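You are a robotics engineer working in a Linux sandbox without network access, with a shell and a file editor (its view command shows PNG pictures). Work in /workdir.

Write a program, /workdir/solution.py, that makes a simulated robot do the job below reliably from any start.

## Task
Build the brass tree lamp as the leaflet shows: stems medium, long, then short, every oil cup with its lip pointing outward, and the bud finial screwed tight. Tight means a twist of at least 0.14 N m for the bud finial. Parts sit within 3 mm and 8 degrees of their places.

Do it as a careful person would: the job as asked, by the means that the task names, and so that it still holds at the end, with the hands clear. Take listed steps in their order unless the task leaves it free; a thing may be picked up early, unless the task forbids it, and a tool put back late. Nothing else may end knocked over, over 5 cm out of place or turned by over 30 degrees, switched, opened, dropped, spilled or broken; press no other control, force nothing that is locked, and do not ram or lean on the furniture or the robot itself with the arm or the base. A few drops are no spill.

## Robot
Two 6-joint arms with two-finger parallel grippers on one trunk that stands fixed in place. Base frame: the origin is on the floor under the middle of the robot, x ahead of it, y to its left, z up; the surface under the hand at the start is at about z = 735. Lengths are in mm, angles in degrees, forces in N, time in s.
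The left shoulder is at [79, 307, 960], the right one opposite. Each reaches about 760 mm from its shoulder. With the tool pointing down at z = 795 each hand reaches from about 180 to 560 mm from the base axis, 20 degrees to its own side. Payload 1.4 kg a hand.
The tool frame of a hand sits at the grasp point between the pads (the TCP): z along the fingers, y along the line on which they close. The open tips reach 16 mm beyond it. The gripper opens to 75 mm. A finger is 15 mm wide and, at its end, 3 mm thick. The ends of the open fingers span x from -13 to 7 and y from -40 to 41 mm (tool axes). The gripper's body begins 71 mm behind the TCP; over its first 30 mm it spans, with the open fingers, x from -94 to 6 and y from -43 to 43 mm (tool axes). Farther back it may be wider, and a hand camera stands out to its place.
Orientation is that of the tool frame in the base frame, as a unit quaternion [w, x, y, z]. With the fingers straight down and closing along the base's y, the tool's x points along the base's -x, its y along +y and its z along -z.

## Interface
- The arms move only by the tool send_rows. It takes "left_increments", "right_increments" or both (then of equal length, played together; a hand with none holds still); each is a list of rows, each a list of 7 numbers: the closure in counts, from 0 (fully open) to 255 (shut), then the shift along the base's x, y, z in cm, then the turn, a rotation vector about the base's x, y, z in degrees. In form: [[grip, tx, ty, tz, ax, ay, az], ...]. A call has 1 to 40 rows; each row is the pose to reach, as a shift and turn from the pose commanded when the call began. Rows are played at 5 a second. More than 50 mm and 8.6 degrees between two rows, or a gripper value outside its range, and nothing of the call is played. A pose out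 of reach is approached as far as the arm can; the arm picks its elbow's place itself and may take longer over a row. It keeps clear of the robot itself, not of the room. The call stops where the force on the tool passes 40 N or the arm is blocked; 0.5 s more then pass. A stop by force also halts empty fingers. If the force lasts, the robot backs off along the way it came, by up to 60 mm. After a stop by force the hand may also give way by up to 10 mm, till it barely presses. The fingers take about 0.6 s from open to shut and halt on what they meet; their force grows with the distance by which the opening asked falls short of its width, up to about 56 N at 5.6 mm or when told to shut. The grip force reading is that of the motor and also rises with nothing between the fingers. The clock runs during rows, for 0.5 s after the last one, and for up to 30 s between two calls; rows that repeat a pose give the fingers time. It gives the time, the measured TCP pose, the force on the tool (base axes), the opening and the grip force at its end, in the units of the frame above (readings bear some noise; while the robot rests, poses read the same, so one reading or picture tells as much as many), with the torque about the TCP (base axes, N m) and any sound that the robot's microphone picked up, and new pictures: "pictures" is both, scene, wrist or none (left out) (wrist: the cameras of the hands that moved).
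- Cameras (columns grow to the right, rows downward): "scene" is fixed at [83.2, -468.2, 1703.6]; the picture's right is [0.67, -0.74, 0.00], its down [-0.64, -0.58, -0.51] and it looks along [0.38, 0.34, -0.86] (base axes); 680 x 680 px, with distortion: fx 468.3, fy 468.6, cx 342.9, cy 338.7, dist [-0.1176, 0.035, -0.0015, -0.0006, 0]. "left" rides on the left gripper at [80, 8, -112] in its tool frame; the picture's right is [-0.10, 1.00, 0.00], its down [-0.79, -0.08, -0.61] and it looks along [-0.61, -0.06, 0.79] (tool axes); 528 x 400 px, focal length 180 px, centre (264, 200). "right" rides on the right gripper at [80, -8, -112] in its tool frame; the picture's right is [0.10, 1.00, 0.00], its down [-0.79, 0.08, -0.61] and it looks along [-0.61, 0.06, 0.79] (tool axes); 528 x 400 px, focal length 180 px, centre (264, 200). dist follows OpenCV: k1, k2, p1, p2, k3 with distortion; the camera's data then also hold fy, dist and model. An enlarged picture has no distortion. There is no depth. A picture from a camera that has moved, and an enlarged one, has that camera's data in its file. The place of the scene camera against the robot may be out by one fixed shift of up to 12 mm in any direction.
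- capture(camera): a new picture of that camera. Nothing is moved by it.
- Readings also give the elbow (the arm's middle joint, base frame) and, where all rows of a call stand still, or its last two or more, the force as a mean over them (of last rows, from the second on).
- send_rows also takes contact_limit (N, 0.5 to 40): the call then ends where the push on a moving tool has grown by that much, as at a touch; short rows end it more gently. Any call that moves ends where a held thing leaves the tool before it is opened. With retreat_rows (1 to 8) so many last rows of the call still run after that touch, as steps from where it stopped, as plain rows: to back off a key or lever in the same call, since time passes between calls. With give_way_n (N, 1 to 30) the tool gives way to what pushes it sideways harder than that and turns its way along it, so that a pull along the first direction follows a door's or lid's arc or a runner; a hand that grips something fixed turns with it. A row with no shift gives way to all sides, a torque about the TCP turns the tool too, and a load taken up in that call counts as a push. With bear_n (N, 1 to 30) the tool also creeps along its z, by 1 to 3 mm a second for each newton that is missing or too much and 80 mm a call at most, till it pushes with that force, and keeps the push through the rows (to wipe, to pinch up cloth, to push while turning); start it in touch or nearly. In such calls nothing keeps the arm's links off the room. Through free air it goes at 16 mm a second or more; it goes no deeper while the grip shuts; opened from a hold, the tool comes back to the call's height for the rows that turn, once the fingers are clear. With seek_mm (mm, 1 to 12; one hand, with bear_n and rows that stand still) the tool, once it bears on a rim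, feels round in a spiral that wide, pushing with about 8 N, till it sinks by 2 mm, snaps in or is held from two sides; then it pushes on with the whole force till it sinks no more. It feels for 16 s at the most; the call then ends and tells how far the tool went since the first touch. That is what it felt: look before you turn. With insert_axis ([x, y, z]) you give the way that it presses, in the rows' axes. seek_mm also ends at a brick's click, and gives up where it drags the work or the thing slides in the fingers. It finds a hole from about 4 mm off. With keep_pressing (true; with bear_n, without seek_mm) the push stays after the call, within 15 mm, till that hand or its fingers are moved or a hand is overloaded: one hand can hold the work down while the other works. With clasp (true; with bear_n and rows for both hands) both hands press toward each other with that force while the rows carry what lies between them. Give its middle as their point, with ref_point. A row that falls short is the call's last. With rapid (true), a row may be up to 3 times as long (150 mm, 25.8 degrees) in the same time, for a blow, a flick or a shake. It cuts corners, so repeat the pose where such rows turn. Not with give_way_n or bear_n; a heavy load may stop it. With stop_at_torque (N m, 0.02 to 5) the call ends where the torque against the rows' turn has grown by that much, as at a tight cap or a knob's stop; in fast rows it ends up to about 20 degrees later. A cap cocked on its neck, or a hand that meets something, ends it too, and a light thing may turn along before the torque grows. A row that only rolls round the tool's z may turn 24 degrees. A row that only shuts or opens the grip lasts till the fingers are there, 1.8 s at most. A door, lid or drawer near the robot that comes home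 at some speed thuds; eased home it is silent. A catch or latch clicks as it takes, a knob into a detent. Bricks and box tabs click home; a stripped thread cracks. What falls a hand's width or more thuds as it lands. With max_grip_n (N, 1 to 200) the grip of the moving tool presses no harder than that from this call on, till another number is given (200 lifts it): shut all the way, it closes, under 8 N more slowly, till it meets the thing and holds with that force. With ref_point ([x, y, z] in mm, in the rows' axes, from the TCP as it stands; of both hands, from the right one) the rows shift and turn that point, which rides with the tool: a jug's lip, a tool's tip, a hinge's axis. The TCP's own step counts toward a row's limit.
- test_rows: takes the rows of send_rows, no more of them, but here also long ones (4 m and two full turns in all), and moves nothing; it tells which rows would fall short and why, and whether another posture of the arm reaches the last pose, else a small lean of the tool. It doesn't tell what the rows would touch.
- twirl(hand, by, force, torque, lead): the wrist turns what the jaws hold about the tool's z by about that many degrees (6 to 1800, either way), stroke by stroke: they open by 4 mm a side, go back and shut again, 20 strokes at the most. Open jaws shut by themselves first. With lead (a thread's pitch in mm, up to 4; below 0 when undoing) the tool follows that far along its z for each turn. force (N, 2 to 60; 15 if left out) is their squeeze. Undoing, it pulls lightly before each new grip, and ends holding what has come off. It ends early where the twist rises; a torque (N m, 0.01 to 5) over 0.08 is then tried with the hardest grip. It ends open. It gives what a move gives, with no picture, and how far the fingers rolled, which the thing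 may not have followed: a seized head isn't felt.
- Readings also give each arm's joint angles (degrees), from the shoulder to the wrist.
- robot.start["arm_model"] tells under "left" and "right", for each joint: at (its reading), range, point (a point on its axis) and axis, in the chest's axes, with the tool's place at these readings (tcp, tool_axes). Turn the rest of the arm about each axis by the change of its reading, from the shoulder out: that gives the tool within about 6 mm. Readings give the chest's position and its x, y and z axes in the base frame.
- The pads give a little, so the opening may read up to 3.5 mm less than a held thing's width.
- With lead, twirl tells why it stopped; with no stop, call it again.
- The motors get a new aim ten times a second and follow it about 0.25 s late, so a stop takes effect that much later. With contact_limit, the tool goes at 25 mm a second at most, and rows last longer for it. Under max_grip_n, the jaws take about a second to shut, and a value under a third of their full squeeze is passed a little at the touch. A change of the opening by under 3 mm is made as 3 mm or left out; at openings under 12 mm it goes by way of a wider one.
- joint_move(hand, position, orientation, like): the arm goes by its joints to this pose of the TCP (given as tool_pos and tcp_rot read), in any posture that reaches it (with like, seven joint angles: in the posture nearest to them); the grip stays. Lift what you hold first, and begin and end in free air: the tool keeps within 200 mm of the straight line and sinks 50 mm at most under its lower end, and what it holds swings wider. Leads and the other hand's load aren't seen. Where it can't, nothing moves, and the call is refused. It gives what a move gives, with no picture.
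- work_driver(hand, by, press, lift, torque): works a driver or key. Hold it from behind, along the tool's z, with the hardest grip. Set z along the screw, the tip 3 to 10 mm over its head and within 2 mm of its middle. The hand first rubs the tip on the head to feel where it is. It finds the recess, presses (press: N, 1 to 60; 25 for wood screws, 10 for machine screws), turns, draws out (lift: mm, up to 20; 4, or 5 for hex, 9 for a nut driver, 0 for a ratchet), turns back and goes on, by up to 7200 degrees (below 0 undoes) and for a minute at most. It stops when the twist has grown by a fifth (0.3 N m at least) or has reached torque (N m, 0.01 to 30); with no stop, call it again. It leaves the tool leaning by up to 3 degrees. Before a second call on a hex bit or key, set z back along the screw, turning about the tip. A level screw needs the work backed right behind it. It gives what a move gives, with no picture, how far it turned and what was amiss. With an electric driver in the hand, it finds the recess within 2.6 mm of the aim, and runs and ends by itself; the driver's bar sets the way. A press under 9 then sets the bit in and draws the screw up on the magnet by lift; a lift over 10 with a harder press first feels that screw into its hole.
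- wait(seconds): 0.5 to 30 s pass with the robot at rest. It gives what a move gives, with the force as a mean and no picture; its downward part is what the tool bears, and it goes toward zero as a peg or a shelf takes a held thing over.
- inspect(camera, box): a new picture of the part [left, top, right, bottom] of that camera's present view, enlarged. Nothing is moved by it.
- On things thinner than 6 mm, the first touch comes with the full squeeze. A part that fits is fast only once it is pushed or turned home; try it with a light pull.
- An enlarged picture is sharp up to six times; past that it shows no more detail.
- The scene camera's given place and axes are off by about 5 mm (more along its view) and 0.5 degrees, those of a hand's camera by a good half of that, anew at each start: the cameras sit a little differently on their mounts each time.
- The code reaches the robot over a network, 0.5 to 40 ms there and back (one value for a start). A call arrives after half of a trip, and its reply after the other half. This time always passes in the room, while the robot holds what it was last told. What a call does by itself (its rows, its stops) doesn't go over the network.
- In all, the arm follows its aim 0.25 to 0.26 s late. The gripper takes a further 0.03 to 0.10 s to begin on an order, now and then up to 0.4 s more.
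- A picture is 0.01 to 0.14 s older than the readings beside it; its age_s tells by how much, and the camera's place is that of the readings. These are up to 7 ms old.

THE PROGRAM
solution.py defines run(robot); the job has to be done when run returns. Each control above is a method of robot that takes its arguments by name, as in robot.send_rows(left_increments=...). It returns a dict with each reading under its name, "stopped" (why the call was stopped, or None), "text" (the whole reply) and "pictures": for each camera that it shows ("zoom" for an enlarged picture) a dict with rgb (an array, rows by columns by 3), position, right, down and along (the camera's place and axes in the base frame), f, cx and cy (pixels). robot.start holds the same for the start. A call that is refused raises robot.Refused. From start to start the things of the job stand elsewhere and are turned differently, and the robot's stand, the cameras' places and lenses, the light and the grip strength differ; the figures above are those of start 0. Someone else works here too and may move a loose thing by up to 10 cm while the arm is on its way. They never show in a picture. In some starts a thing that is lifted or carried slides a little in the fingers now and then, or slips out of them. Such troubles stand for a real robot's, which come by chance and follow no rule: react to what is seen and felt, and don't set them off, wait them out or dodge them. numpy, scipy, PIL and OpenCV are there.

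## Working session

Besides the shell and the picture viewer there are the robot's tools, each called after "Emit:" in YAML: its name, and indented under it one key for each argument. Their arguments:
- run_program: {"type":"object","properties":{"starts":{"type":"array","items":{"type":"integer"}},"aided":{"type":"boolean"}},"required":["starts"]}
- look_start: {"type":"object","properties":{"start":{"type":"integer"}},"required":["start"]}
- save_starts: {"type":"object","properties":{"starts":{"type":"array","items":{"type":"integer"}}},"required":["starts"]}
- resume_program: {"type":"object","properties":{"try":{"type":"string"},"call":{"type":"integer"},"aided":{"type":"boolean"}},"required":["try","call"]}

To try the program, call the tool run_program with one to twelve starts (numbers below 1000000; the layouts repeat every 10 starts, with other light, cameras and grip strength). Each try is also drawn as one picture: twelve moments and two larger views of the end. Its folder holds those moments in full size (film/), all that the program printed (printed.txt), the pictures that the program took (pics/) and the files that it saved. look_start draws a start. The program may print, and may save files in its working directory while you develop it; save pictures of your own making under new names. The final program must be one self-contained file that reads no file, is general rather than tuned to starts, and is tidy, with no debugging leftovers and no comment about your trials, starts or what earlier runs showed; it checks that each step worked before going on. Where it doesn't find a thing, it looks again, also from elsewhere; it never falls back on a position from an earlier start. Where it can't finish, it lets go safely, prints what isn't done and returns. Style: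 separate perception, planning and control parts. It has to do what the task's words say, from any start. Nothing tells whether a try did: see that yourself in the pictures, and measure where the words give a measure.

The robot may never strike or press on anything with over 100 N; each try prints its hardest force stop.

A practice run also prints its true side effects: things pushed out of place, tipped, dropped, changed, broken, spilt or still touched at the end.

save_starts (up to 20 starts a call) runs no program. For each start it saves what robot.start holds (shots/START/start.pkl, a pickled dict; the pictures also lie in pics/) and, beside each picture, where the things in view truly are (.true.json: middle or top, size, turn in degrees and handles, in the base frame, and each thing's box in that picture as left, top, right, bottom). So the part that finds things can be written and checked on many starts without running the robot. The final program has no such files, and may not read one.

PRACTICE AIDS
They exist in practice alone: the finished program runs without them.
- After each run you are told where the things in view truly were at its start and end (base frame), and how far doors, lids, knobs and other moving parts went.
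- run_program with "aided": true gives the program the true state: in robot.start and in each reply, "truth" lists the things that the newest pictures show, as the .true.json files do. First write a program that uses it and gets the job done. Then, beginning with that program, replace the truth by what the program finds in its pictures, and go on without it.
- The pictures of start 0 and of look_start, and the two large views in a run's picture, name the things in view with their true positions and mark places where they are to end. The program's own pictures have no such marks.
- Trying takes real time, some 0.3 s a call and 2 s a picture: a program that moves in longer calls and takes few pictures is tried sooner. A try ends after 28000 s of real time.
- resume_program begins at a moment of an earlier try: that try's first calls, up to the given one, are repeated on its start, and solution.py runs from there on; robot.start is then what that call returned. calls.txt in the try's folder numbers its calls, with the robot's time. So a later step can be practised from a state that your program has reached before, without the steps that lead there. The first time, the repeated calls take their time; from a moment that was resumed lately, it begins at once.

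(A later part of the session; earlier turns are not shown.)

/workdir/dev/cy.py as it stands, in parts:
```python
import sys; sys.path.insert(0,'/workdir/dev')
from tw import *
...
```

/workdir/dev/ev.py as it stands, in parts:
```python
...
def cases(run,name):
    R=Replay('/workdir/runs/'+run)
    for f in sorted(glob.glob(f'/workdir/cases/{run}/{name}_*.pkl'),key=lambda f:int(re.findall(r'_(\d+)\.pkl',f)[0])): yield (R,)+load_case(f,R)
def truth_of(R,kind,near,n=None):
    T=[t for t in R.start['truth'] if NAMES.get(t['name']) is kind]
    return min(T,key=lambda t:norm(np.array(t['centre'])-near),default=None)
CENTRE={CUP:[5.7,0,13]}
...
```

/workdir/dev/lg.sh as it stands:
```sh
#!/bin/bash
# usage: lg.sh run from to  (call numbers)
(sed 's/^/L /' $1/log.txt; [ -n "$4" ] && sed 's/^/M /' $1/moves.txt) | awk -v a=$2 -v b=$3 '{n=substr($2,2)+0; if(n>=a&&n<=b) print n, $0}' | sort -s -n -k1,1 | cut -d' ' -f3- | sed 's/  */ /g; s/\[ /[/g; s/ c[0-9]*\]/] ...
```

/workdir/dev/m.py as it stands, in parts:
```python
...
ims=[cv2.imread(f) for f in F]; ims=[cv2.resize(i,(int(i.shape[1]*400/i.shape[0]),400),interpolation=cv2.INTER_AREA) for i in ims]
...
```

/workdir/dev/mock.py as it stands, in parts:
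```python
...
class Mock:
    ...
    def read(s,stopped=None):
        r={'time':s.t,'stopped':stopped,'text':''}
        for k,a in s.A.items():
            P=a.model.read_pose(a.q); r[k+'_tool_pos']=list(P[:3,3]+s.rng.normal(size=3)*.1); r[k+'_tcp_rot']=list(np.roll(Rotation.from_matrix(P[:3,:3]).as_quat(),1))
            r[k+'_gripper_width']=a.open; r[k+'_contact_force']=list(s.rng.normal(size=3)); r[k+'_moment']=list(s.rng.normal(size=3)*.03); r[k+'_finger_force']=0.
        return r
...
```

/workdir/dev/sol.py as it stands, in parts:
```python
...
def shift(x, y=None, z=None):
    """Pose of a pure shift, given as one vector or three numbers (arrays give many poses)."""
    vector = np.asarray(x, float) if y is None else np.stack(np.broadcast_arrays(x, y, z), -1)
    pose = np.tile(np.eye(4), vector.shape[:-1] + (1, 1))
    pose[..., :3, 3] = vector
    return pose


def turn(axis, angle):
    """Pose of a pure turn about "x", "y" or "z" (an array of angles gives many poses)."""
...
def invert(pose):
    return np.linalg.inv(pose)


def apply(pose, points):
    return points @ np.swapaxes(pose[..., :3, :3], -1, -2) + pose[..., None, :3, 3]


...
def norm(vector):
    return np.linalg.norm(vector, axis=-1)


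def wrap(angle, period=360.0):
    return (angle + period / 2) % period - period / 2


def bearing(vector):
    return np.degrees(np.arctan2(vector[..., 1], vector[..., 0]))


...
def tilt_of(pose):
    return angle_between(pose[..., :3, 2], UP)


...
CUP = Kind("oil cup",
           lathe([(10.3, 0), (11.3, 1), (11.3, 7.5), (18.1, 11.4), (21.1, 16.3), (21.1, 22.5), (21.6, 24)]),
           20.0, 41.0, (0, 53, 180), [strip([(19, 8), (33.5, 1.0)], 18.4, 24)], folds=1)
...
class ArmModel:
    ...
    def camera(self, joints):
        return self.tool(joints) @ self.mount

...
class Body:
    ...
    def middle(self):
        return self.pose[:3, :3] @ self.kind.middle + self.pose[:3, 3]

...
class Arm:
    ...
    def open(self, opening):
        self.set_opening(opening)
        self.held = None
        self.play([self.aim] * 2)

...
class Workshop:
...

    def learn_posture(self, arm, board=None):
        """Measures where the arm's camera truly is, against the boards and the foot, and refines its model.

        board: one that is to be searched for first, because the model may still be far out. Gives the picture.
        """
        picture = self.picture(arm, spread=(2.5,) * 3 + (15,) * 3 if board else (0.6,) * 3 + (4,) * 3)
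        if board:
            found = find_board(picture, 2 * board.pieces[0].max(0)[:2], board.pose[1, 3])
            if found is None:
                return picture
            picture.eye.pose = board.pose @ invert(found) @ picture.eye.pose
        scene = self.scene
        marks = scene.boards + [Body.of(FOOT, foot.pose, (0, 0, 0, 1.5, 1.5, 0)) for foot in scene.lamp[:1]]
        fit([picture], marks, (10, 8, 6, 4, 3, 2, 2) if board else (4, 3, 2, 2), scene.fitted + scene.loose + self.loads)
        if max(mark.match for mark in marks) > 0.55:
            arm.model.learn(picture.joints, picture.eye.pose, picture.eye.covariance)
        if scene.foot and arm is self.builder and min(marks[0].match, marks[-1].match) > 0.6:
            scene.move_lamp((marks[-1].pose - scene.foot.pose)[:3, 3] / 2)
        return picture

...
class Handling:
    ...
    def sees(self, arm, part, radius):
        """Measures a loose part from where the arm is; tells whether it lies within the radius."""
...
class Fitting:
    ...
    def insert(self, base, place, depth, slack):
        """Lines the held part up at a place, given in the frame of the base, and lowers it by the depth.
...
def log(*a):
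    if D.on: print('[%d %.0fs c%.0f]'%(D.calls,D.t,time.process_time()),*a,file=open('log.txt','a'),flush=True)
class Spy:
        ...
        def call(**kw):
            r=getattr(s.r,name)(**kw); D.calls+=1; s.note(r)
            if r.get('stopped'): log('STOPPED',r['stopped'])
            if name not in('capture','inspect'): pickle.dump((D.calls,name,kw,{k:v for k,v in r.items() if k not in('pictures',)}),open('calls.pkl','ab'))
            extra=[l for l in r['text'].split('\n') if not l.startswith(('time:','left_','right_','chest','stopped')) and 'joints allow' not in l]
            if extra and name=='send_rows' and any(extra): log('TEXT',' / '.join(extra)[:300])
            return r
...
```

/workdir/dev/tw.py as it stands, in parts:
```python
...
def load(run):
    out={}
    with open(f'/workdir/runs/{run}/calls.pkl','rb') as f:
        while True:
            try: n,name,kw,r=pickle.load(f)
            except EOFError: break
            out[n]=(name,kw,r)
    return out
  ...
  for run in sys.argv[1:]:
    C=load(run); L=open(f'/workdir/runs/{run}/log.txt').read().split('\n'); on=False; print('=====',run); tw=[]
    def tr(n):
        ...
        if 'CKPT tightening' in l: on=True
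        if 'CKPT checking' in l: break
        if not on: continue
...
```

```bash
cd /workdir; cat dev/replay.py | head -60; dev/lg.sh runs/018_start30 405 449; dev/lg.sh runs/018_start33 590 630
```

```text
"""Replays a recorded run with its own code and dumps the state at each sight/sees/look_in_hand. usage: replay.py run"""
import sys,os,glob,pickle,json,cv2,numpy as np
class End(BaseException): pass
class Replay:
    class Refused(Exception): pass
    def __init__(s,run,n=0):
        s.run=run; s.C={}; f=open(run+'/calls.pkl','rb')
        try:
            while 1: c=pickle.load(f); s.C[c[0]]=c
        except EOFError: pass
        s.names=[l.split()[3] for l in open(run+'/calls.txt')]
        P=sorted((p for p in glob.glob(run+'/pics/*.png') if not os.path.basename(p).startswith('000')),key=lambda p:int(os.path.basename(p).split('_')[0]))
        s.P=dict(zip([i+1 for i,nm in enumerate(s.names) if nm in('inspect','capture')],P)); s.seek(n)
    def seek(s,n):
        s.n=n; k=max([k for k in s.C if k<=n],default=None); s.start=s.C[k][3] if k else None
    def nxt(s,name):
        s.n+=1
        if s.n>len(s.names) or s.names[s.n-1]!=name: raise End(s.n,name)
    def send_rows(s,**kw): s.nxt('send_rows'); return s.C[s.n][3]
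    def shot(s): c=json.load(open(s.P[s.n][:-4]+'.json')); c['rgb']=cv2.imread(s.P[s.n])[...,::-1].copy(); return c
    def capture(s,camera): s.nxt('capture'); return {'text':'','pictures':{camera:s.shot()}}
    def inspect(s,camera,box): s.nxt('inspect'); return {'text':'','pictures':{'zoom':s.shot()}}
if __name__=='__main__':
    RUN=os.path.abspath(sys.argv[1]); out="/workdir/cases/"+os.path.basename(RUN); os.makedirs(out,exist_ok=True); os.chdir(out)
    exec(compile(open(RUN+"/solution.py").read(),'s.py','exec'))
    R=Replay(RUN); cks=sorted(int(os.path.basename(f)[:-4]) for f in glob.glob(RUN+'/ck/*.pkl'))
    def hook(cls,name):
        old=getattr(cls,name)
        def new(self,*a,**k):
            with open(f'{out}/{name}_{R.n}.pkl','wb') as f: Pk(f).dump((self,a,k))
            return old(self,*a,**k)
        setattr(cls,name,new)
    hook(Fitting,'sight'); hook(Handling,'sees'); hook(Handling,'look_in_hand')
    spy=Spy.__new__(Spy); spy.Refused=R.Refused
    for nm in('send_rows','capture','inspect'): setattr(spy,nm,getattr(R,nm))
    def checkpoint(A,tag):
        if tag!='stroke' and R.n>first: raise End(R.n,'ck')
    for first in cks[1:]:
        R.seek(first); spy.start=R.start; A=restore(spy,f'{RUN}/ck/{first}.pkl')
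        try: A.build()
        except End as e: print(first,e.args,end=' ',flush=True)
[406 517s] down F [0.1 0.8 0.3] M [-0.06 0.03 -0.02] lag [-0.18 0.02 0.07 0.5 -0.7 1.3]
[410 520s] look oil cup 0.79 [-0.58 0.05 -1.07 1.27 -7.5 3.18]
[410 520s] MOVE oil cup(293,-133 t1) r c4 a=24 wp=23 az=69 -> goal
[414 528s] look oil cup 0.71 [0.05 -0.07 -0.11 2.61 3.27 -1.66]
[414 528s] STRAY [655.42 -4.01 755.] area 632 cut 5.1 scale 0.46
[416 530s] look oil cup 0.76 [0.08 0.08 0.02 -1.28 -0.17 0.14]
[419 536s] gripped oil cup width 40.6 of 41.0 [-0.12 -0.09 0.32 0.31 1.33 1.3]
[421 538s] in hand oil cup 0.79 [-0.28 0.88 1.14 -0.2 0.19 -1.48] width 40.6
[423 540s] in hand oil cup 0.80 [-0.12 -0.9 -0.09 0.66 0. -0.87] width 40.6
[427 547s] sight 0.77 0.95 [0.82 1.08 5.74 -1.27 -0.1 1.12]
[427 547s] line up [-0.27 -1.4 5.37 -1.32 -0.15 -5.38] base [0.22 0.53 -0.02 -0.82 2.26 -0.57]
[430 548s] sight 0.64 0.96 [-0.18 -0.18 -0.01 -0.38 0.24 0.48]
[430 548s] line up [0.15 -0.32 0.5 1.46 -0.73 1.03] base [0.4 0.32 -0.02 -0.55 0.85 -0.94]
[433 550s] sight 0.66 0.95 [0.21 -0.02 0.14 0.13 -0.12 -0.26]
[433 550s] line up [0.34 -0. 0.5 0.81 -0.42 0.79] base [0.48 0.41 -0.07 -0.52 0.81 -0.72]
[435 552s] inserted 11.6 of 12.3
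[435 552s] entered F [-0.4 0.4 1.7] M [-0.05 0.02 -0.01] lag [-0.2 0.22 -0.17 -0.18 0.59 1.43]
[436 552s] crown back 0.0
[437 553s] seated F [2. -0.6 1.5] M [-0.04 0.04 -0.01] lag [-0.06 -0.18 0.12 -0.3 0.8 0.3]
[442 556s] CHECK oil cup 0.96 0.97 [0.08 0.28 11.51 0.44 -0.64 0.93] base [-0.42 -0.28 -0.27 -0.6 0.69 -0.29]
[445 563s] CHECK oil cup 0.77 0.74 [0.25 -2.22 4.83 2.88 -2.96 -1.7] base [0. -0.06 -0.29 -0.23 -0.08 -0.04]
[447 565s] CHECK oil cup 0.00 0.83 [-0.07 0.05 8.3 0.14 -0.69 0.2] base [0.08 0.02 -0.3 -0.71 0.83 0.16]
[449 570s] CHECK oil cup 0.80 0.84 [0.83 2.22 1.48 0.17 -2.51 -0.03] base [-0.25 -0.01 0.3 -2.6 1.12 -1.93]
[449 570s] ==== CKPT fitting the long stem
[449 570s] MOVE long stem(631,-521 t89) r c14 a=-51 wp=38 az=-4 -> (412,76 t0)
[591 742s] gripped oil cup width 41.7 of 41.0 [-0.24 -0.09 0.03 0.82 0.82 0.63]
[593 744s] in hand oil cup 0.58 [0.3 0.45 -1.14 -0.17 0.29 -1.39] width 41.7
[595 750s] in hand oil cup 0.58 [-0.22 0.47 1.01 -0.1 -0.12 0.2] width 41.7
[599 756s] sight 0.56 0.85 [-1.24 0.02 -3.22 1.32 0.02 -1.81]
[599 756s] line up [-0.85 0.64 -2.95 4.95 5.94 -6.8] base [-0.74 1.11 0.22 3.12 3.48 0.27]
[602 758s] sight 0.53 0.87 [0.44 -1.25 -0.99 0.29 0.47 -0.83]
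[602 758s] line up [-0.35 1.32 -1.09 0.83 0.86 -2.44] base [-0.4 1.07 0.32 2.78 4.61 -0.26]
[605 759s] sight 0.53 0.88 [-0.25 0.34 -2.59 0.94 -0.12 -1.04]
[605 759s] line up [0.35 0.67 -3.15 -0.95 -0.02 -1.69] base [-0.38 1.03 0.15 2.84 4.11 0.88]
[608 761s] sight 0.49 0.89 [1.26 -0.23 -1.99 -0.89 -0.84 1.73]
[608 761s] line up [1.3 1.89 -3.17 -1.62 -0.67 -1.3] base [-0.19 1.04 0.15 2.6 3.28 -0.21]
[611 762s] sight 0.53 0.90 [-0.28 -0.15 -1.55 0.1 0. -0.18]
[611 762s] line up [0.5 1.3 -2.83 -1.19 0.17 -0.7] base [-0.3 1.43 -0.16 2.13 2.88 0.02]
[614 763s] sight 0.52 0.91 [-0.72 0.11 -1.59 -0.19 0.11 0.1]
[614 763s] line up [0.21 0.32 -2.61 -0.93 -0.83 -1.45] base [-0.11 1.2 0.05 2.78 2.41 -0.56]
[616 766s] inserted 12.9 of 13.1
[616 766s] entered F [1. 0. 0.4] M [0.01 -0.01 0.] lag [-0.21 -0.04 0.17 0.03 -0.22 0.36]
[617 766s] crown back 0.0
[618 767s] seated F [0.8 0.4 0.2] M [0. 0.01 0.02] lag [-0. -0. 0. -0.1 -0. 0.]
[623 770s] CHECK oil cup 0.83 0.92 [0.53 0.37 -10.08 -0.81 -0.45 0.92] base [-0.4 -1.33 -0.88 2.2 1.49 1.13]
[626 777s] CHECK oil cup 0.68 0.87 [0.49 1.75 -14.11 -0.05 -0.53 -0.63] base [-1. -0.14 -1.08 1.23 1.96 1.99]
[628 779s] CHECK oil cup 0.88 0.91 [1.38 0.8 -11.04 -1.4 -1.52 1.75] base [-1.08 -1.22 -1.06 2.52 3.53 -0.15]
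[630 783s] CHECK oil cup 0.82 0.92 [-2.75 -2.05 -9.87 -1.06 0.28 2.88] base [1.65 -0.32 -0.32 -1.14 0.07 0.6]
[630 783s] SETBACK the oil cup did not stay in its place 
[630 783s] ==== CKPT setting a cup on the three-armed crown
[630 783s] MOVE oil cup(447,-362 t3) r c6 a=16 wp=15 az=44 -> goal
```

```bash
cd /workdir; rm -rf cases/017*; (for s in 30 31 33; do python3 dev/replay.py runs/018_start$s > /tmp/rp$s.txt 2>&1; done) & (for s in 34 36 38; do python3 dev/replay.py runs/018_start$s > /tmp/rp$s.txt 2>&1; done); wait; for s in 30 31 33 34 36 38; do ls cases/018_start$s | wc -l; tail -c 200 /tmp/rp$s.txt; echo; done; df -h /workdir | tail -1
```

```text
Still running in the background as job /tmp/bash_jobs.1000/ff2111c9674b (pid 6782).
```

```bash
cd /workdir; cat > dev/sb.py <<'EOF'
import sys; sys.path.insert(0,'/workdir/dev')
from tw import *
"""lists setbacks with the lines before, and jumps of things in the truth while not held"""
for run in sys.argv[1:]:
    C=load(run); L=[re.sub(r' +',' ',l).replace('[ ','[') for l in open(f'/workdir/runs/{run}/log.txt').read().split('\n') if 'learn_post' not in l and 'STRAY' not in l]; print('=====',run)
    for i,l in enumerate(L):
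        if 'CKPT checking' in l: break
        if 'SETBACK' in l:
            j=max(k for k in range(i) if 'MOVE' in L[k] or 'CKPT' in L[k]); print(L[j][:150]); [print('    ',x[:150]) for x in L[max(j+1,i-3):i+1]]
EOF
python3 dev/sb.py 018_start30 018_start31 018_start33 018_start34 018_start36 018_start38
```

```text
===== 018_start30
[260 338s c43] MOVE oil cup(564,270 t0) l c14 a=32 wp=32 az=-31 -> (436,-5 t0)
     [263 343s c44] look oil cup 0.97 [-0.15 0.04 -1.3 -0.09 0.22 2.35]
     [265 344s c44] look oil cup 0.00 [0. 0. 0. -5.59 2.77 -2.77]
     [265 344s c44] SETBACK the oil cup is not under the hand 
===== 018_start31
[61 94s c26] MOVE medium stem(624,-257 t0) r c19 a=32 wp=32 az=3 -> (412,-281 t0)
     [66 106s c26] look medium stem 0.82 [-0.09 0.04 0. -0.02 0.09 -1.25]
     [69 111s c26] gripped medium stem width 37.0 of 37.2 [-0.05 -0.28 -0.01 0.2 -0.15 0.76]
     [70 113s c26] STOPPED stopped in row 5 (right hand): the held thing left the tool; the commanded pose is now the measured one
     [70 113s c26] SETBACK the medium stem slipped out of the fingers 
[391 503s c49] MOVE long stem(513,-311 t0) r c4 a=54 wp=54 az=64 -> goal
     [396 508s c50] look long stem 0.83 [0.05 0.12 0. -0.66 -0.61 -0.41]
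     [399 514s c50] gripped long stem width 31.4 of 31.4 [-0.01 -0.05 0.33 -0.2 0.49 1.14]
     [400 517s c50] STOPPED stopped in row 6 (right hand): the held thing left the tool; the commanded pose is now the measured one
     [400 517s c50] SETBACK the long stem slipped out of the fingers 
===== 018_start33
[209 272s c41] MOVE oil cup(280,-67 t0) r c5 a=16 wp=16 az=80 -> goal
     [213 284s c42] look oil cup 0.59 [-0.19 -0. 2.19 4.09 -15.84 1.14]
     [215 286s c42] look oil cup 0.00 [0. 0. 0. -1.02 5.83 -0.94]
     [215 286s c42] SETBACK the oil cup is not under the hand 
[228 299s c48] MOVE oil cup(359,-56 t0) r c5 a=16 wp=16 az=81 -> goal
     [231 304s c49] look oil cup 0.57 [0.02 -0.05 -0.03 0.21 4.7 0.54]
     [233 306s c49] look oil cup 0.41 [-0.31 -0.2 -0.13 -1.26 -0.03 -0.69]
     [233 306s c49] SETBACK the oil cup is not under the hand 
[299 379s c60] MOVE oil cup(281,-76 t1) r c5 a=24 wp=23 az=-258 -> goal
     [303 386s c61] look oil cup 0.53 [-0.3 -0.07 0.71 1.5 5.15 -2.59]
     [303 386s c61] SETBACK the oil cup is not where it was 
[488 596s c79] MOVE oil cup(305,4 t0) r c3 a=16 wp=16 az=88 -> goal
     [492 605s c80] look oil cup 0.52 [-0.38 -0.06 0.12 3.33 0.48 -2.98]
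     [492 605s c80] SETBACK the oil cup is not where it was 
[505 622s c86] MOVE oil cup(309,4 t1) r c5 a=32 wp=32 az=69 -> goal
     [511 635s c87] look oil cup 0.74 [-0.16 0.38 0.04 -0.74 0.06 -0.19]
     [514 640s c87] gripped oil cup width 42.0 of 41.0 [0.07 -0.05 -0.08 -1.73 -0.56 -1.37]
     [515 642s c87] STOPPED stopped in row 6 (right hand): the held thing left the tool; the commanded pose is now the measured one
     [515 642s c87] SETBACK the oil cup slipped out of the fingers 
[582 726s c97] MOVE oil cup(298,10 t0) r c4 a=16 wp=16 az=51 -> goal
     [626 777s c103] CHECK oil cup 0.68 0.87 [0.49 1.75 -14.11 -0.05 -0.53 -0.63] base [-1. -0.14 -1.08 1.23 1.96 1.99]
     [628 779s c103] CHECK oil cup 0.88 0.91 [1.38 0.8 -11.04 -1.4 -1.52 1.75] base [-1.08 -1.22 -1.06 2.52 3.53 -0.15]
     [630 783s c103] CHECK oil cup 0.82 0.92 [-2.75 -2.05 -9.87 -1.06 0.28 2.88] base [1.65 -0.32 -0.32 -1.14 0.07 0.6 ]
     [630 783s c103] SETBACK the oil cup did not stay in its place 
[630 783s c103] MOVE oil cup(447,-362 t3) r c6 a=16 wp=15 az=44 -> goal
     [635 788s c104] look oil cup 0.77 [0.32 0.03 5.8 0.92 -0.52 -1.1 ]
     [638 794s c104] gripped oil cup width 40.5 of 41.0 [-0.11 -0. 0.04 -0.44 0.22 0.28]
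     [639 795s c104] STOPPED stopped in row 4 (right hand): the held thing left the tool; the commanded pose is now the measured one
     [639 795s c104] SETBACK the oil cup slipped out of the fingers 
[740 919s c129] MOVE oil cup(304,77 t0) r c5 a=16 wp=16 az=41 -> goal
     [757 954s c132] sight 0.50 0.73 [-2.61 -0.87 -4.58 -1.96 0.42 2.5 ]
     [757 954s c132] line up [-1.42 -1.1 -4.42 3.13 -1.34 -3.37] base [-0.26 0.1 0.55 1.92 0.8 0. ]
     [760 955s c132] sight 0.29 0.76 [-1.02 0.47 2.34 -2.16 0.15 2.26]
     [760 955s c132] SETBACK the oil cup and its place are not to be seen 
[782 983s c134] MOVE oil cup(449,-363 t2) r c7 a=32 wp=31 az=25 -> goal
     [787 987s c134] look oil cup 0.93 [0.17 0.02 4.76 -1.35 -1.81 1.26]
     [790 992s c134] gripped oil cup width 39.0 of 41.0 [0.14 0.22 0.24 -0.11 -0.83 0.39]
     [791 993s c134] STOPPED stopped in row 4 (right hand): the held thing left the tool; the commanded pose is now the measured one
     [791 993s c134] SETBACK the oil cup slipped out of the fingers 
[870 1078s c146] MOVE oil cup(400,-524 t0) r c5 a=16 wp=16 az=-27 -> goal
     [916 1114s c149] line up [-0.07 -0.01 1.05 -0.87 -0.15 -1.53] base [4.39 -1.38 2.67 1.39 1.41 -1.16]
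     [918 1117s c149] inserted 6.3 of 13.7
     [918 1117s c149] entered F [-2.9 -0.2 25.2] M [0.2 0.16 -0.01] lag [0.23 -1.87 -0.08 1.21 -0.09 13.89]
     [920 1118s c150] SETBACK the oil cup does not go into its place 
[954 1164s c155] MOVE oil cup(328,-583 t0) r c5 a=24 wp=24 az=-50 -> goal
     [957 1169s c156] look oil cup 0.62 [-0.12 -0.07 -7.82 -2.93 4.67 2.97]
     [959 1171s c156] look oil cup 0.39 [-0.03 -0.04 -0.25 0.14 -0.05 -1.86]
     [959 1171s c156] SETBACK the oil cup is not under the hand 
[1007 1218s c164] MOVE oil cup(659,-347 t0) r c29 a=42 wp=43 az=15 -> goal
     [1011 1228s c164] look oil cup 0.00 [0. 0. 0. 0. 0. -0.62]
     [1011 1228s c164] SETBACK the oil cup is not where it was 
===== 018_start34
[201 262s c41] MOVE oil cup(311,-14 t0) r c5 a=16 wp=16 az=89 -> goal
     [205 270s c42] look oil cup 0.51 [-0.35 -0.09 1.95 1.27 4.95 -4.22]
     [205 270s c42] SETBACK the oil cup is not where it was 
[654 794s c81] MOVE short stem(546,-548 t0) r c8 a=39 wp=39 az=-41 -> goal
     [658 803s c81] look short stem 0.30 [-0.07 0.01 -0. -1.65 0.03 0.01]
     [658 803s c81] SETBACK the short stem is not where it was 
===== 018_start36
[61 90s c29] MOVE medium stem(648,-320 t0) r c38 a=32 wp=32 az=9 -> (376,-74 t0)
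     [66 100s c29] look medium stem 0.92 [0.03 -0.01 -0. 0.22 0.34 -1.92]
     [69 104s c29] gripped medium stem width 37.5 of 37.2 [0.13 -0.02 -0.15 -0.19 -0.27 -0.09]
     [70 106s c30] STOPPED stopped in row 5 (right hand): the held thing left the tool; the commanded pose is now the measured one
     [70 106s c30] SETBACK the medium stem slipped out of the fingers 
[136 190s c34] MOVE bud finial(670,-207 t92) r c51 a=141 wp=55 az=-70 -> (285,-597 t92)
     [140 200s c35] look bud finial 0.18 [1.85 0.51 2.49 -14.06 -2.44 0.27]
     [140 200s c35] SETBACK the bud finial is not where it was 
[608 777s c75] MOVE oil cup(302,-8 t1) r c5 a=24 wp=23 az=-257 -> goal
     [612 787s c76] look oil cup 0.54 [-0.27 -0.31 1.77 -1.86 2.63 -1.54]
     [612 787s c76] SETBACK the oil cup is not where it was 
[692 874s c88] MOVE bud finial(284,-630 t93) r c9 a=90 wp=4 az=-103 -> goal
     [714 907s c90] inserted 14.3 of 15.4
     [714 907s c90] entered F [0.4 -0.3 1.2] M [0.09 0.14 0.02] lag [-0.11 1.79 -0.08 -1.18 -0.93 -5.3 ]
     [717 912s c90] first stroke -63.0 57.0
     [717 912s c90] SETBACK a pose is out of reach 
===== 018_start38
[143 202s c35] MOVE four-armed crown(487,242 t0) r c19 a=57 wp=57 az=57 -> goal
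     [147 212s c36] look four-armed crown 0.96 [0.16 -0.1 -0.21 -0.73 4.44 0.94]
     [147 212s c36] SETBACK the four-armed crown needs another grasp 
[375 477s c53] MOVE oil cup(343,317 t0) l c13 a=24 wp=24 az=55 -> (292,5 t0)
     [378 484s c53] look oil cup 0.84 [0.13 0.09 0.42 -1.49 1.39 1.28]
     [380 485s c53] look oil cup 0.00 [0. 0. 0.15 -3.93 -2.88 -2.26]
     [380 485s c53] SETBACK the oil cup is not under the hand 
```

```bash
cd /workdir; cat dev/m.py; cat > dev/mm.py <<'EOF'
"""mm.py ncol run:call[:tag] ... montage of dbg pictures"""
import sys,glob,cv2,numpy as np
nc=int(sys.argv[1]); ims=[]; pre='018'
for a in sys.argv[2:]:
    p=a.split(':'); run=p[0] if '_' in p[0] else None
    if run: pre=run.split('_')[0]
    else: run=sorted(glob.glob(f'/workdir/runs/*_start{p[0]}'))[-1].split('/')[-1]
    F=sorted(glob.glob(f'/workdir/runs/{run}/dbg/*_{p[1]}_{p[2] if len(p)>2 else ""}*.jpg'))
    for f in F[:1] if len(p)<4 else F[-int(p[3]):]: ims.append(cv2.resize(cv2.imread(f),(528,400)))
ims+=[ims[0]*0]*(-len(ims)%nc)
cv2.imwrite('/workdir/view/a.png',np.vstack([np.hstack(ims[i:i+nc]) for i in range(0,len(ims),nc)]))
EOF
python3 dev/mm.py 3 33:213 33:231 33:233 33:303 33:492 34:205 36:612 34:658 36:140
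```

```text
import sys,glob,cv2,numpy as np
# usage: m.py dir ncol pattern...   (numbers = dbg index, a-b ranges)
d=sys.argv[1]; n=int(sys.argv[2]); F=[]
for p in sys.argv[3:]:
    if p.replace('-','').isdigit():
        a,b=(p.split('-')*2)[:2]; F+=[f for i in range(int(a),int(b)+1) for f in glob.glob(f'{d}/dbg/{i:03d}_*')]
    else: F+=sorted(glob.glob(f'{d}/dbg/*{p}*')) if '/' not in p else sorted(glob.glob(p if p.startswith(('runs','/')) else f'{d}/{p}'))
ims=[cv2.imread(f) for f in F]; ims=[cv2.resize(i,(int(i.shape[1]*400/i.shape[0]),400),interpolation=cv2.INTER_AREA) for i in ims]
w=max(i.shape[1] for i in ims); ims=[np.pad(i,((0,0),(0,w-i.shape[1]),(0,0))) for i in ims]; ims+=[ims[0]*0]*(-len(ims)%n)
im=np.vstack([np.hstack(ims[i:i+n]) for i in range(0,len(ims),n)]); k=min(1,1600/im.shape[1]); cv2.imwrite('/workdir/view/a.png',cv2.resize(im,None,fx=k,fy=k,interpolation=cv2.INTER_AREA)); print([f.split('/')[-1] for f in F])
```

View /workdir/view/a.png

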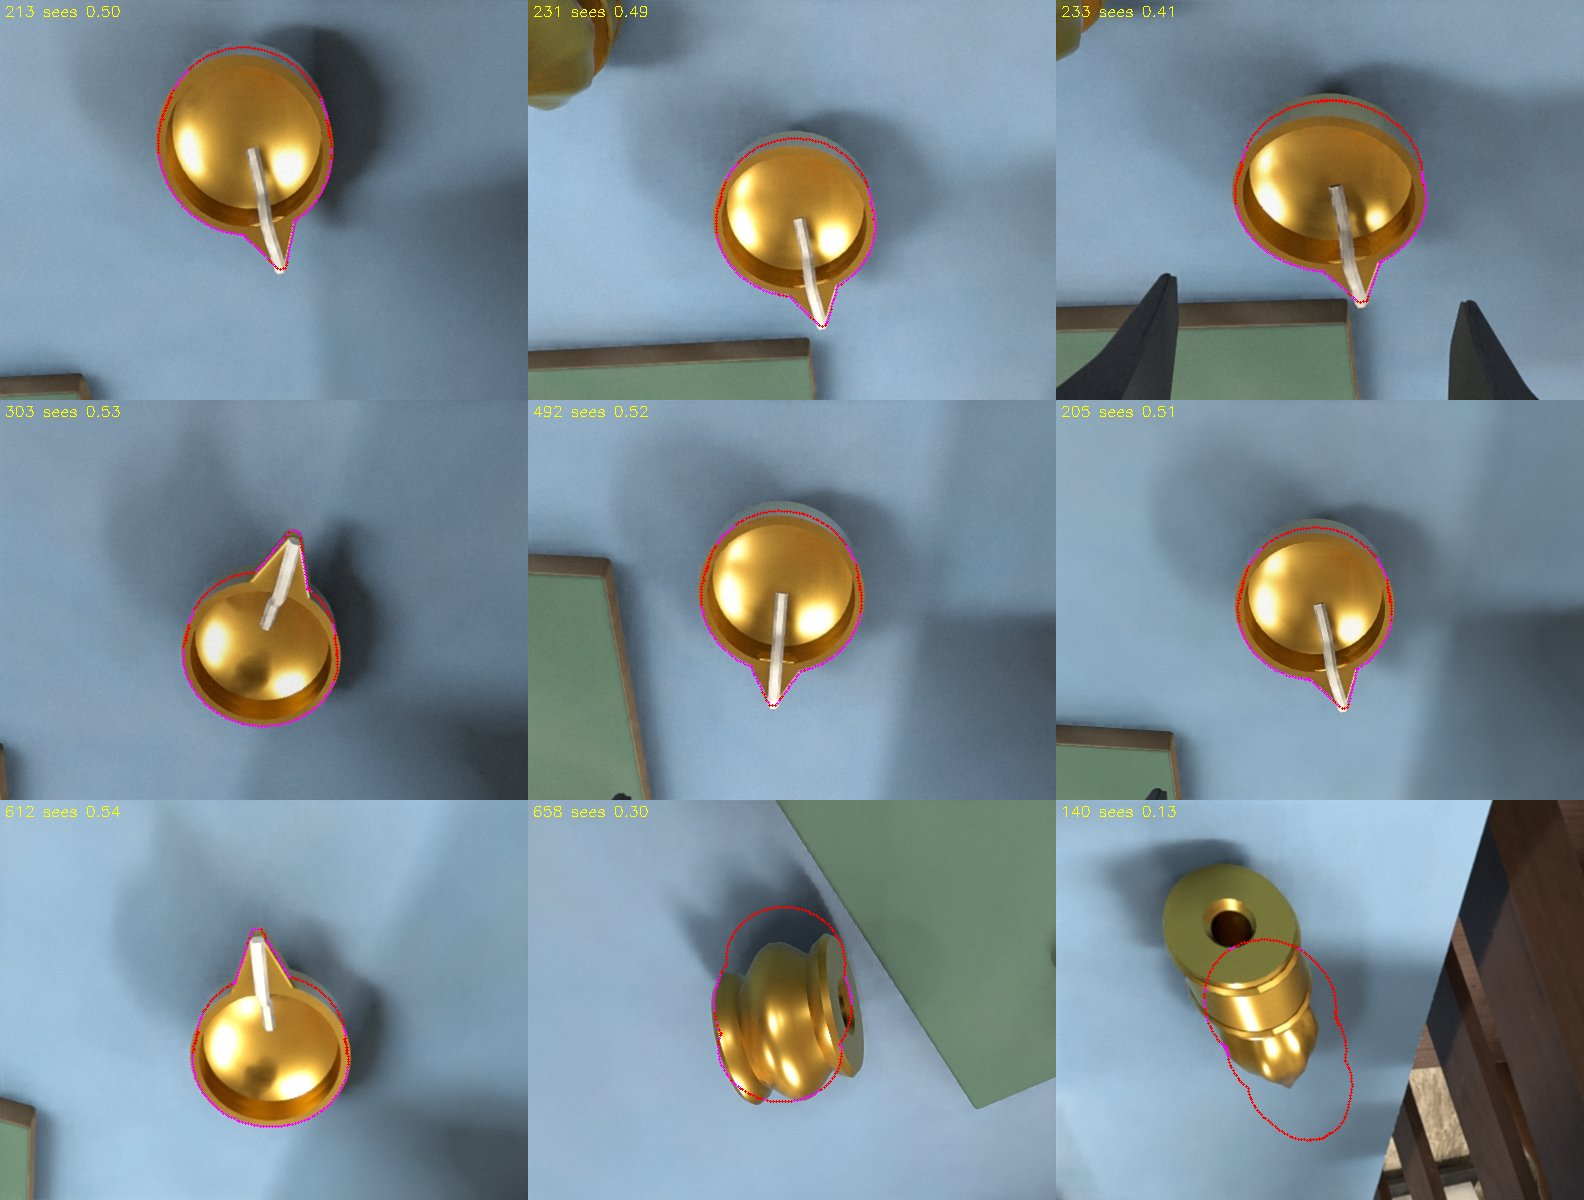

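```bash
cd /workdir/dev; cat ld.py; ls ../cases/018_start33 | wc -l; cat > ev5.py <<'EOF'
"""ev5.py kind runs: errors of sees() against truth (X=code to patch)"""
from ev import *
import ld
def true_frame(F,R):
    T=getattr(R,'board',None)
    if T is None:
        T=R.board=next((t for c in R.C.values() for t in c[3]['truth'] if t['name']=='lamp work board'))
    return shift(*T['centre'][:2],747)@turn('z',T['yaw']+90)@invert(F.scene.work_board.pose)
if __name__=='__main__':
  flt=sys.argv[1]; exec(os.environ.get('X',''),sys.modules['ld'].__dict__); E=[]
  old=ld.measured; got=[]
  ld.measured=lambda *a,**k:(got.append(old(*a,**k)),got[-1])[1]
  for run in sys.argv[2:]:
    for R,n,F,a,k in cases('018_start'+run if len(run)<4 else run,'sees'):
        arm,part,radius=a
        if flt not in part.kind.name or part.middle[2]>790: continue
        W=true_frame(F,R); F.sees(*a,**k); b=got[-1]; P=W@b.pose
        mine=apply(P,np.array([CENTRE.get(b.kind,b.kind.middle)]))[0]; t=truth_of(R,b.kind,mine)
        if t is None: continue
        S=turn('z',-bearing((W@b.pose-W@arm.model.camera(arm.joints))[:3,3]))[:3,:3]; e=S@(mine-t['centre'])
        ye=wrap(bearing(P[:3,0])-t['yaw']) if t['tilt']<10 and b.kind is CUP else 0
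        up=t['tilt']<10 or b.kind is not CUP
        if norm(e)<12 and up: E.append(np.r_[e,ye,b.match*100,b.middle[2]<752,arm.side=='left'])
        if os.environ.get('ALL') or b.match<.62 or (up and (norm(e[:2])>4.5 or abs(ye)>3)): print(run[-2:],n,arm.side[0],radius,'%.2f'%b.match,e.round(1),'yaw %.0f'%ye,'tilt %.0f/%d'%(tilt_of(b.pose),t['tilt']))
  E=np.array(E)
  for nm,s in(('table r',(E[:,5]==1)&(E[:,6]==0)),('board r',(E[:,5]==0)&(E[:,6]==0)),('table l',(E[:,5]==1)&(E[:,6]==1)),('board l',(E[:,5]==0)&(E[:,6]==1))):
    if s.any(): print(nm,s.sum(),'mean',E[s,:5].mean(0),'sd',E[s,:5].std(0))
EOF
time python3 ev5.py cup 30 31 33 34 36 38
```

```text
import sys,io,contextlib,glob,os
sys.path.insert(0,'/workdir/dev')
src=open('/workdir/dev/sol.py').read(); exec(compile(src,'sol.py','exec'))
import json
def cam_pose(c): return make_pose(Rotation.from_matrix(np.array([c['right'],c['down'],c['along']]).T).as_matrix(),c['position'])
class FakeRobot:
    start={'right_tool_pos':0}
def state(run,n=None):
    f=sorted(glob.glob(run+'/ck/*.pkl'),key=lambda f:int(os.path.basename(f)[:-4]))[0] if n is None else f'{run}/ck/{n}.pkl'
    return restore(FakeRobot(),f)
def calls(run):
    out={}; f=open(run+'/calls.pkl','rb')
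    try:
        while 1: c=pickle.load(f); out[c[0]]=c[1:]
    except EOFError: return out
def pic(A,f,side=None,opening=75.,spread=FIXED):
    c=json.load(open(f[:-4]+'.json')); P=cam_pose(c)
    arm=A.shop.builder if (side or ('left' if 'left' in f else 'right'))=='right' else A.shop.helper
    q=arm.model.read_joints(P@invert(arm.read_mount))
    p=Picture(cv2.imread(f)[...,::-1].copy(),c['f'],(c['cx']-.5,c['cy']-.5),Body([],arm.model.camera(q),spread),[i for i in hand_shells(arm.model.tool(q),opening) if i[1] is not CAMERA],(),A.scene.ledges); p.joints=q; p.arm=arm
    return p
228
30 264 l 5 0.00 [59.6 39.3 -0.2] yaw 79 tilt 0/0
30 650 l 5 0.61 [-4.3  2.8  4.6] yaw 0 tilt 57/55
30 991 r 15 0.00 [ 17.8  60.4 -87.8] yaw -25 tilt 0/0
30 1376 r 15 0.01 [121.5 -17.8 -99.2] yaw 118 tilt 0/0
30 1416 r 15 0.31 [ 21.3  -7.7 -88.3] yaw 34 tilt 46/0
31 338 l 15 0.97 [5.2 2.4 2.3] yaw -2 tilt 0/0
31 340 l 5 0.97 [5.  1.4 1.7] yaw -2 tilt 0/0
31 358 l 12 0.61 [ 0.6 -0.2  3.1] yaw -0 tilt 0/0
31 362 r 15 0.57 [4.6 0.3 0.3] yaw 0 tilt 1/0
31 364 r 5 0.57 [4.5 1.4 1. ] yaw -1 tilt 1/0
31 541 l 15 0.90 [0.9 4.5 1.1] yaw 0 tilt 0/0
33 157 r 15 0.92 [ 6.  -6.6  1.7] yaw -1 tilt 1/0
33 159 r 5 0.92 [ 5.6 -4.4  0.4] yaw -2 tilt 1/0
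33 188 l 15 0.94 [-6.5  8.1  2.7] yaw -1 tilt 1/0
33 190 l 5 0.92 [-6.   8.1  0.2] yaw -1 tilt 1/0
33 208 l 12 0.11 [5.6 0.1 0.4] yaw -133 tilt 0/0
33 212 r 15 0.59 [4.9 2.8 1.1] yaw 0 tilt 0/0
33 214 r 5 0.00 [-25.7  74.2   0.2] yaw 1 tilt 0/0
33 230 r 15 0.57 [6.1 1.  1.7] yaw -0 tilt 0/0
33 232 r 5 0.41 [6.  2.3 1. ] yaw -1 tilt 1/0
33 248 r 15 0.67 [ 9.8 -3.5 -0.2] yaw -2 tilt 1/0
33 250 r 5 0.56 [ 9.2 -2.5  0.5] yaw -2 tilt 1/0
33 279 l 15 0.94 [-4.4  7.3  1.6] yaw -1 tilt 0/0
33 281 l 5 0.93 [-5.4  7.3  1.1] yaw 0 tilt 0/0
33 302 r 15 0.53 [ 8.1 -2.1  1.5] yaw 0 tilt 1/0
33 317 r 15 0.81 [5.6 1.7 1.7] yaw 1 tilt 1/0
33 345 l 15 0.87 [-7.   5.8  1.2] yaw -0 tilt 0/0
33 347 l 5 0.78 [-6.7  4.9  0.5] yaw -0 tilt 0/0
33 364 l 12 0.72 [1.5 9.3 1.7] yaw -0 tilt 0/0
33 467 l 15 0.93 [-5.7 -5.1  0.8] yaw 0 tilt 0/0
33 469 l 5 0.94 [-5.6 -4.7  0.6] yaw -0 tilt 0/0
33 487 l 12 0.90 [-1.2 -9.3  2.7] yaw -0 tilt 0/0
33 491 r 15 0.52 [ 9.4  0.  -0.3] yaw -0 tilt 0/0
33 508 r 15 0.73 [5.5 1.3 3.6] yaw 0 tilt 0/0
33 510 r 5 0.74 [5.3 2.1 3.4] yaw 0 tilt 0/0
33 533 r 15 0.77 [ 7.5 -2.1  3.1] yaw -0 tilt 0/0
33 535 r 5 0.77 [ 7.8 -1.7  1.8] yaw -0 tilt 1/0
33 561 l 15 0.91 [-7.8  6.   1.8] yaw -0 tilt 0/0
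33 563 l 5 0.92 [-8.2  7.   1.6] yaw 0 tilt 0/0
33 581 l 12 0.91 [-0.9 12.   3.4] yaw 0 tilt 0/0
33 585 r 15 0.62 [5.8 2.9 0.2] yaw -0 tilt 0/0
33 587 r 5 0.55 [4.8 2.4 1. ] yaw 0 tilt 1/0
33 739 l 12 0.94 [-2.5  9.5  2.6] yaw -0 tilt 0/0
33 743 r 15 0.58 [4.5 3.8 0.5] yaw -1 tilt 0/0
33 745 r 5 0.57 [4.5 3.2 1.5] yaw 1 tilt 1/0
33 931 r 12 0.49 [-1.1 -1.4  1.2] yaw 0 tilt 0/42
33 958 r 5 0.39 [-5.6 -1.5  2.1] yaw 0 tilt 0/42
33 1010 r 15 0.00 [2.3 1.9 0. ] yaw -2 tilt 0/0
33 1026 r 15 0.90 [0.  6.5 1.6] yaw -1 tilt 0/0
33 1028 r 5 0.92 [-5.3  5.7  1.5] yaw -1 tilt 0/0
33 1045 r 12 0.93 [-5.5 -0.6  3.1] yaw -1 tilt 0/0
34 180 l 15 0.85 [-3.5  3.8  3.8] yaw -1 tilt 0/0
34 182 l 5 0.91 [-2.   4.4  1.3] yaw -1 tilt 0/0
34 204 r 15 0.51 [ 8.4 -1.  -0.1] yaw 1 tilt 1/0
34 219 r 15 0.78 [ 1.4 -4.8  2.7] yaw -0 tilt 0/0
34 221 r 5 0.82 [ 2.  -4.3  1.7] yaw -0 tilt 1/0
34 247 l 15 0.97 [1.  4.4 2.6] yaw -1 tilt 0/0
34 249 l 5 0.93 [0.7 5.4 2. ] yaw 0 tilt 0/0
34 266 l 12 0.94 [0.3 5.  4. ] yaw -2 tilt 0/0
34 304 l 15 0.97 [ 5.4 -1.4  1.3] yaw -0 tilt 0/0
34 306 l 5 0.97 [ 6.2 -0.5  1.6] yaw -0 tilt 0/0
34 324 l 12 0.90 [1.1 5.5 5. ] yaw -2 tilt 0/0
34 362 l 15 0.88 [-2.1  4.4  1.9] yaw -0 tilt 0/0
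34 364 l 5 0.85 [-1.9  4.4  1.1] yaw -0 tilt 0/0
34 381 l 12 0.83 [3.3 4.2 3.4] yaw -0 tilt 0/0
34 387 r 5 0.81 [4.6 1.1 2.3] yaw 0 tilt 0/0
34 508 l 12 0.91 [-6.  -1.8  3.3] yaw 0 tilt 0/0
34 514 r 5 0.96 [ 4.8 -0.2  2.6] yaw -0 tilt 0/0
34 548 l 15 0.91 [-4.7  2.4  1.9] yaw -1 tilt 0/0
34 550 l 5 0.92 [-4.7  1.8  1.6] yaw -0 tilt 0/0
34 567 l 12 0.91 [0.8 5.  3.1] yaw -1 tilt 0/0
34 573 r 5 0.87 [ 4.9 -0.1  2.6] yaw -0 tilt 0/0
34 627 r 15 0.69 [5.  0.7 2.3] yaw -0 tilt 0/0
36 333 r 5 0.57 [3.1 2.2 1.6] yaw -1 tilt 1/0
36 504 r 5 0.55 [2.8 1.8 2.1] yaw -1 tilt 1/0
36 587 l 15 0.97 [ 1.5 -4.7  2.7] yaw -0 tilt 0/0
36 589 l 5 0.94 [ 0.9 -4.9  1.9] yaw -1 tilt 0/0
36 611 r 15 0.54 [3.3 0.6 1.4] yaw 1 tilt 1/0
36 1219 r 5 0.58 [-0.6 -0.5  1.8] yaw 0 tilt 0/0
36 1236 r 12 0.60 [ 3.4 -0.7 -0.1] yaw 0 tilt 0/0
36 1741 r 5 0.57 [ 0.9 -0.9  1.9] yaw 2 tilt 1/0
38 234 r 15 0.62 [ 0.1 -1.6  1.5] yaw -1 tilt 0/0
38 265 l 15 0.97 [6.3 0.3 2.4] yaw 1 tilt 0/0
38 267 l 5 0.95 [4.9 0.3 2. ] yaw -2 tilt 0/0
38 317 l 15 0.97 [-0.5 -5.7  2.7] yaw -1 tilt 0/0
38 319 l 5 0.97 [-0.9 -4.8  2.2] yaw -0 tilt 0/0
38 340 r 15 0.60 [ 1.7 -1.3  0.4] yaw -1 tilt 1/0
38 342 r 5 0.56 [ 1.3 -0.9  1.2] yaw -1 tilt 1/0
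38 377 l 15 0.84 [ 0.7 -5.   2.1] yaw 0 tilt 0/0
38 379 l 5 0.00 [ 2.  57.6 -0.1] yaw -3 tilt 0/0
38 395 l 15 0.95 [ 1.3 -6.   1.7] yaw -0 tilt 0/0
38 397 l 5 0.97 [ 1.2 -5.7  1.1] yaw 0 tilt 0/0
38 527 l 15 0.97 [ 0.6 -4.9  2.8] yaw 0 tilt 0/0
38 529 l 5 0.97 [ 1.2 -4.6  1.7] yaw -1 tilt 0/0
38 581 l 15 0.88 [2.6 4.7 2. ] yaw -0 tilt 0/0
38 583 l 5 0.81 [2.7 3.7 1.1] yaw 1 tilt 0/0
38 600 l 12 0.87 [ 4.5 -2.9  2. ] yaw 0 tilt 0/0
38 637 l 15 0.97 [ 1.8 -6.7  2.9] yaw 0 tilt 0/0
38 639 l 5 0.92 [ 2.7 -6.7  1.8] yaw -0 tilt 0/0
38 662 r 5 0.56 [-0.4 -0.4  1.5] yaw 0 tilt 0/0
38 1009 r 15 0.00 [ 89.3 -79.1 -80.6] yaw -97 tilt 52/0
38 1261 r 15 0.36 [ 53.2  -3.1 -84.4] yaw 19 tilt 45/0
table r 85 mean [ 1.98  0.32  1.82  0.23 69.12] sd [ 2.97  1.74  0.89  0.94 12.85]
board r 47 mean [ 1.42  0.01  2.67  0.11 86.56] sd [2.11 1.6  0.8  0.92 6.49]
table l 22 mean [ 0.71  0.67  2.84 -6.26 74.94] sd [ 2.18  3.27  0.83 27.69 16.27]
board l 88 mean [ 0.03  0.77  2.07 -0.36 91.53] sd [3.18 3.76 0.85 0.74 5.93]
real	0m49.763s
user	0m49.560s
sys	0m0.208s
```

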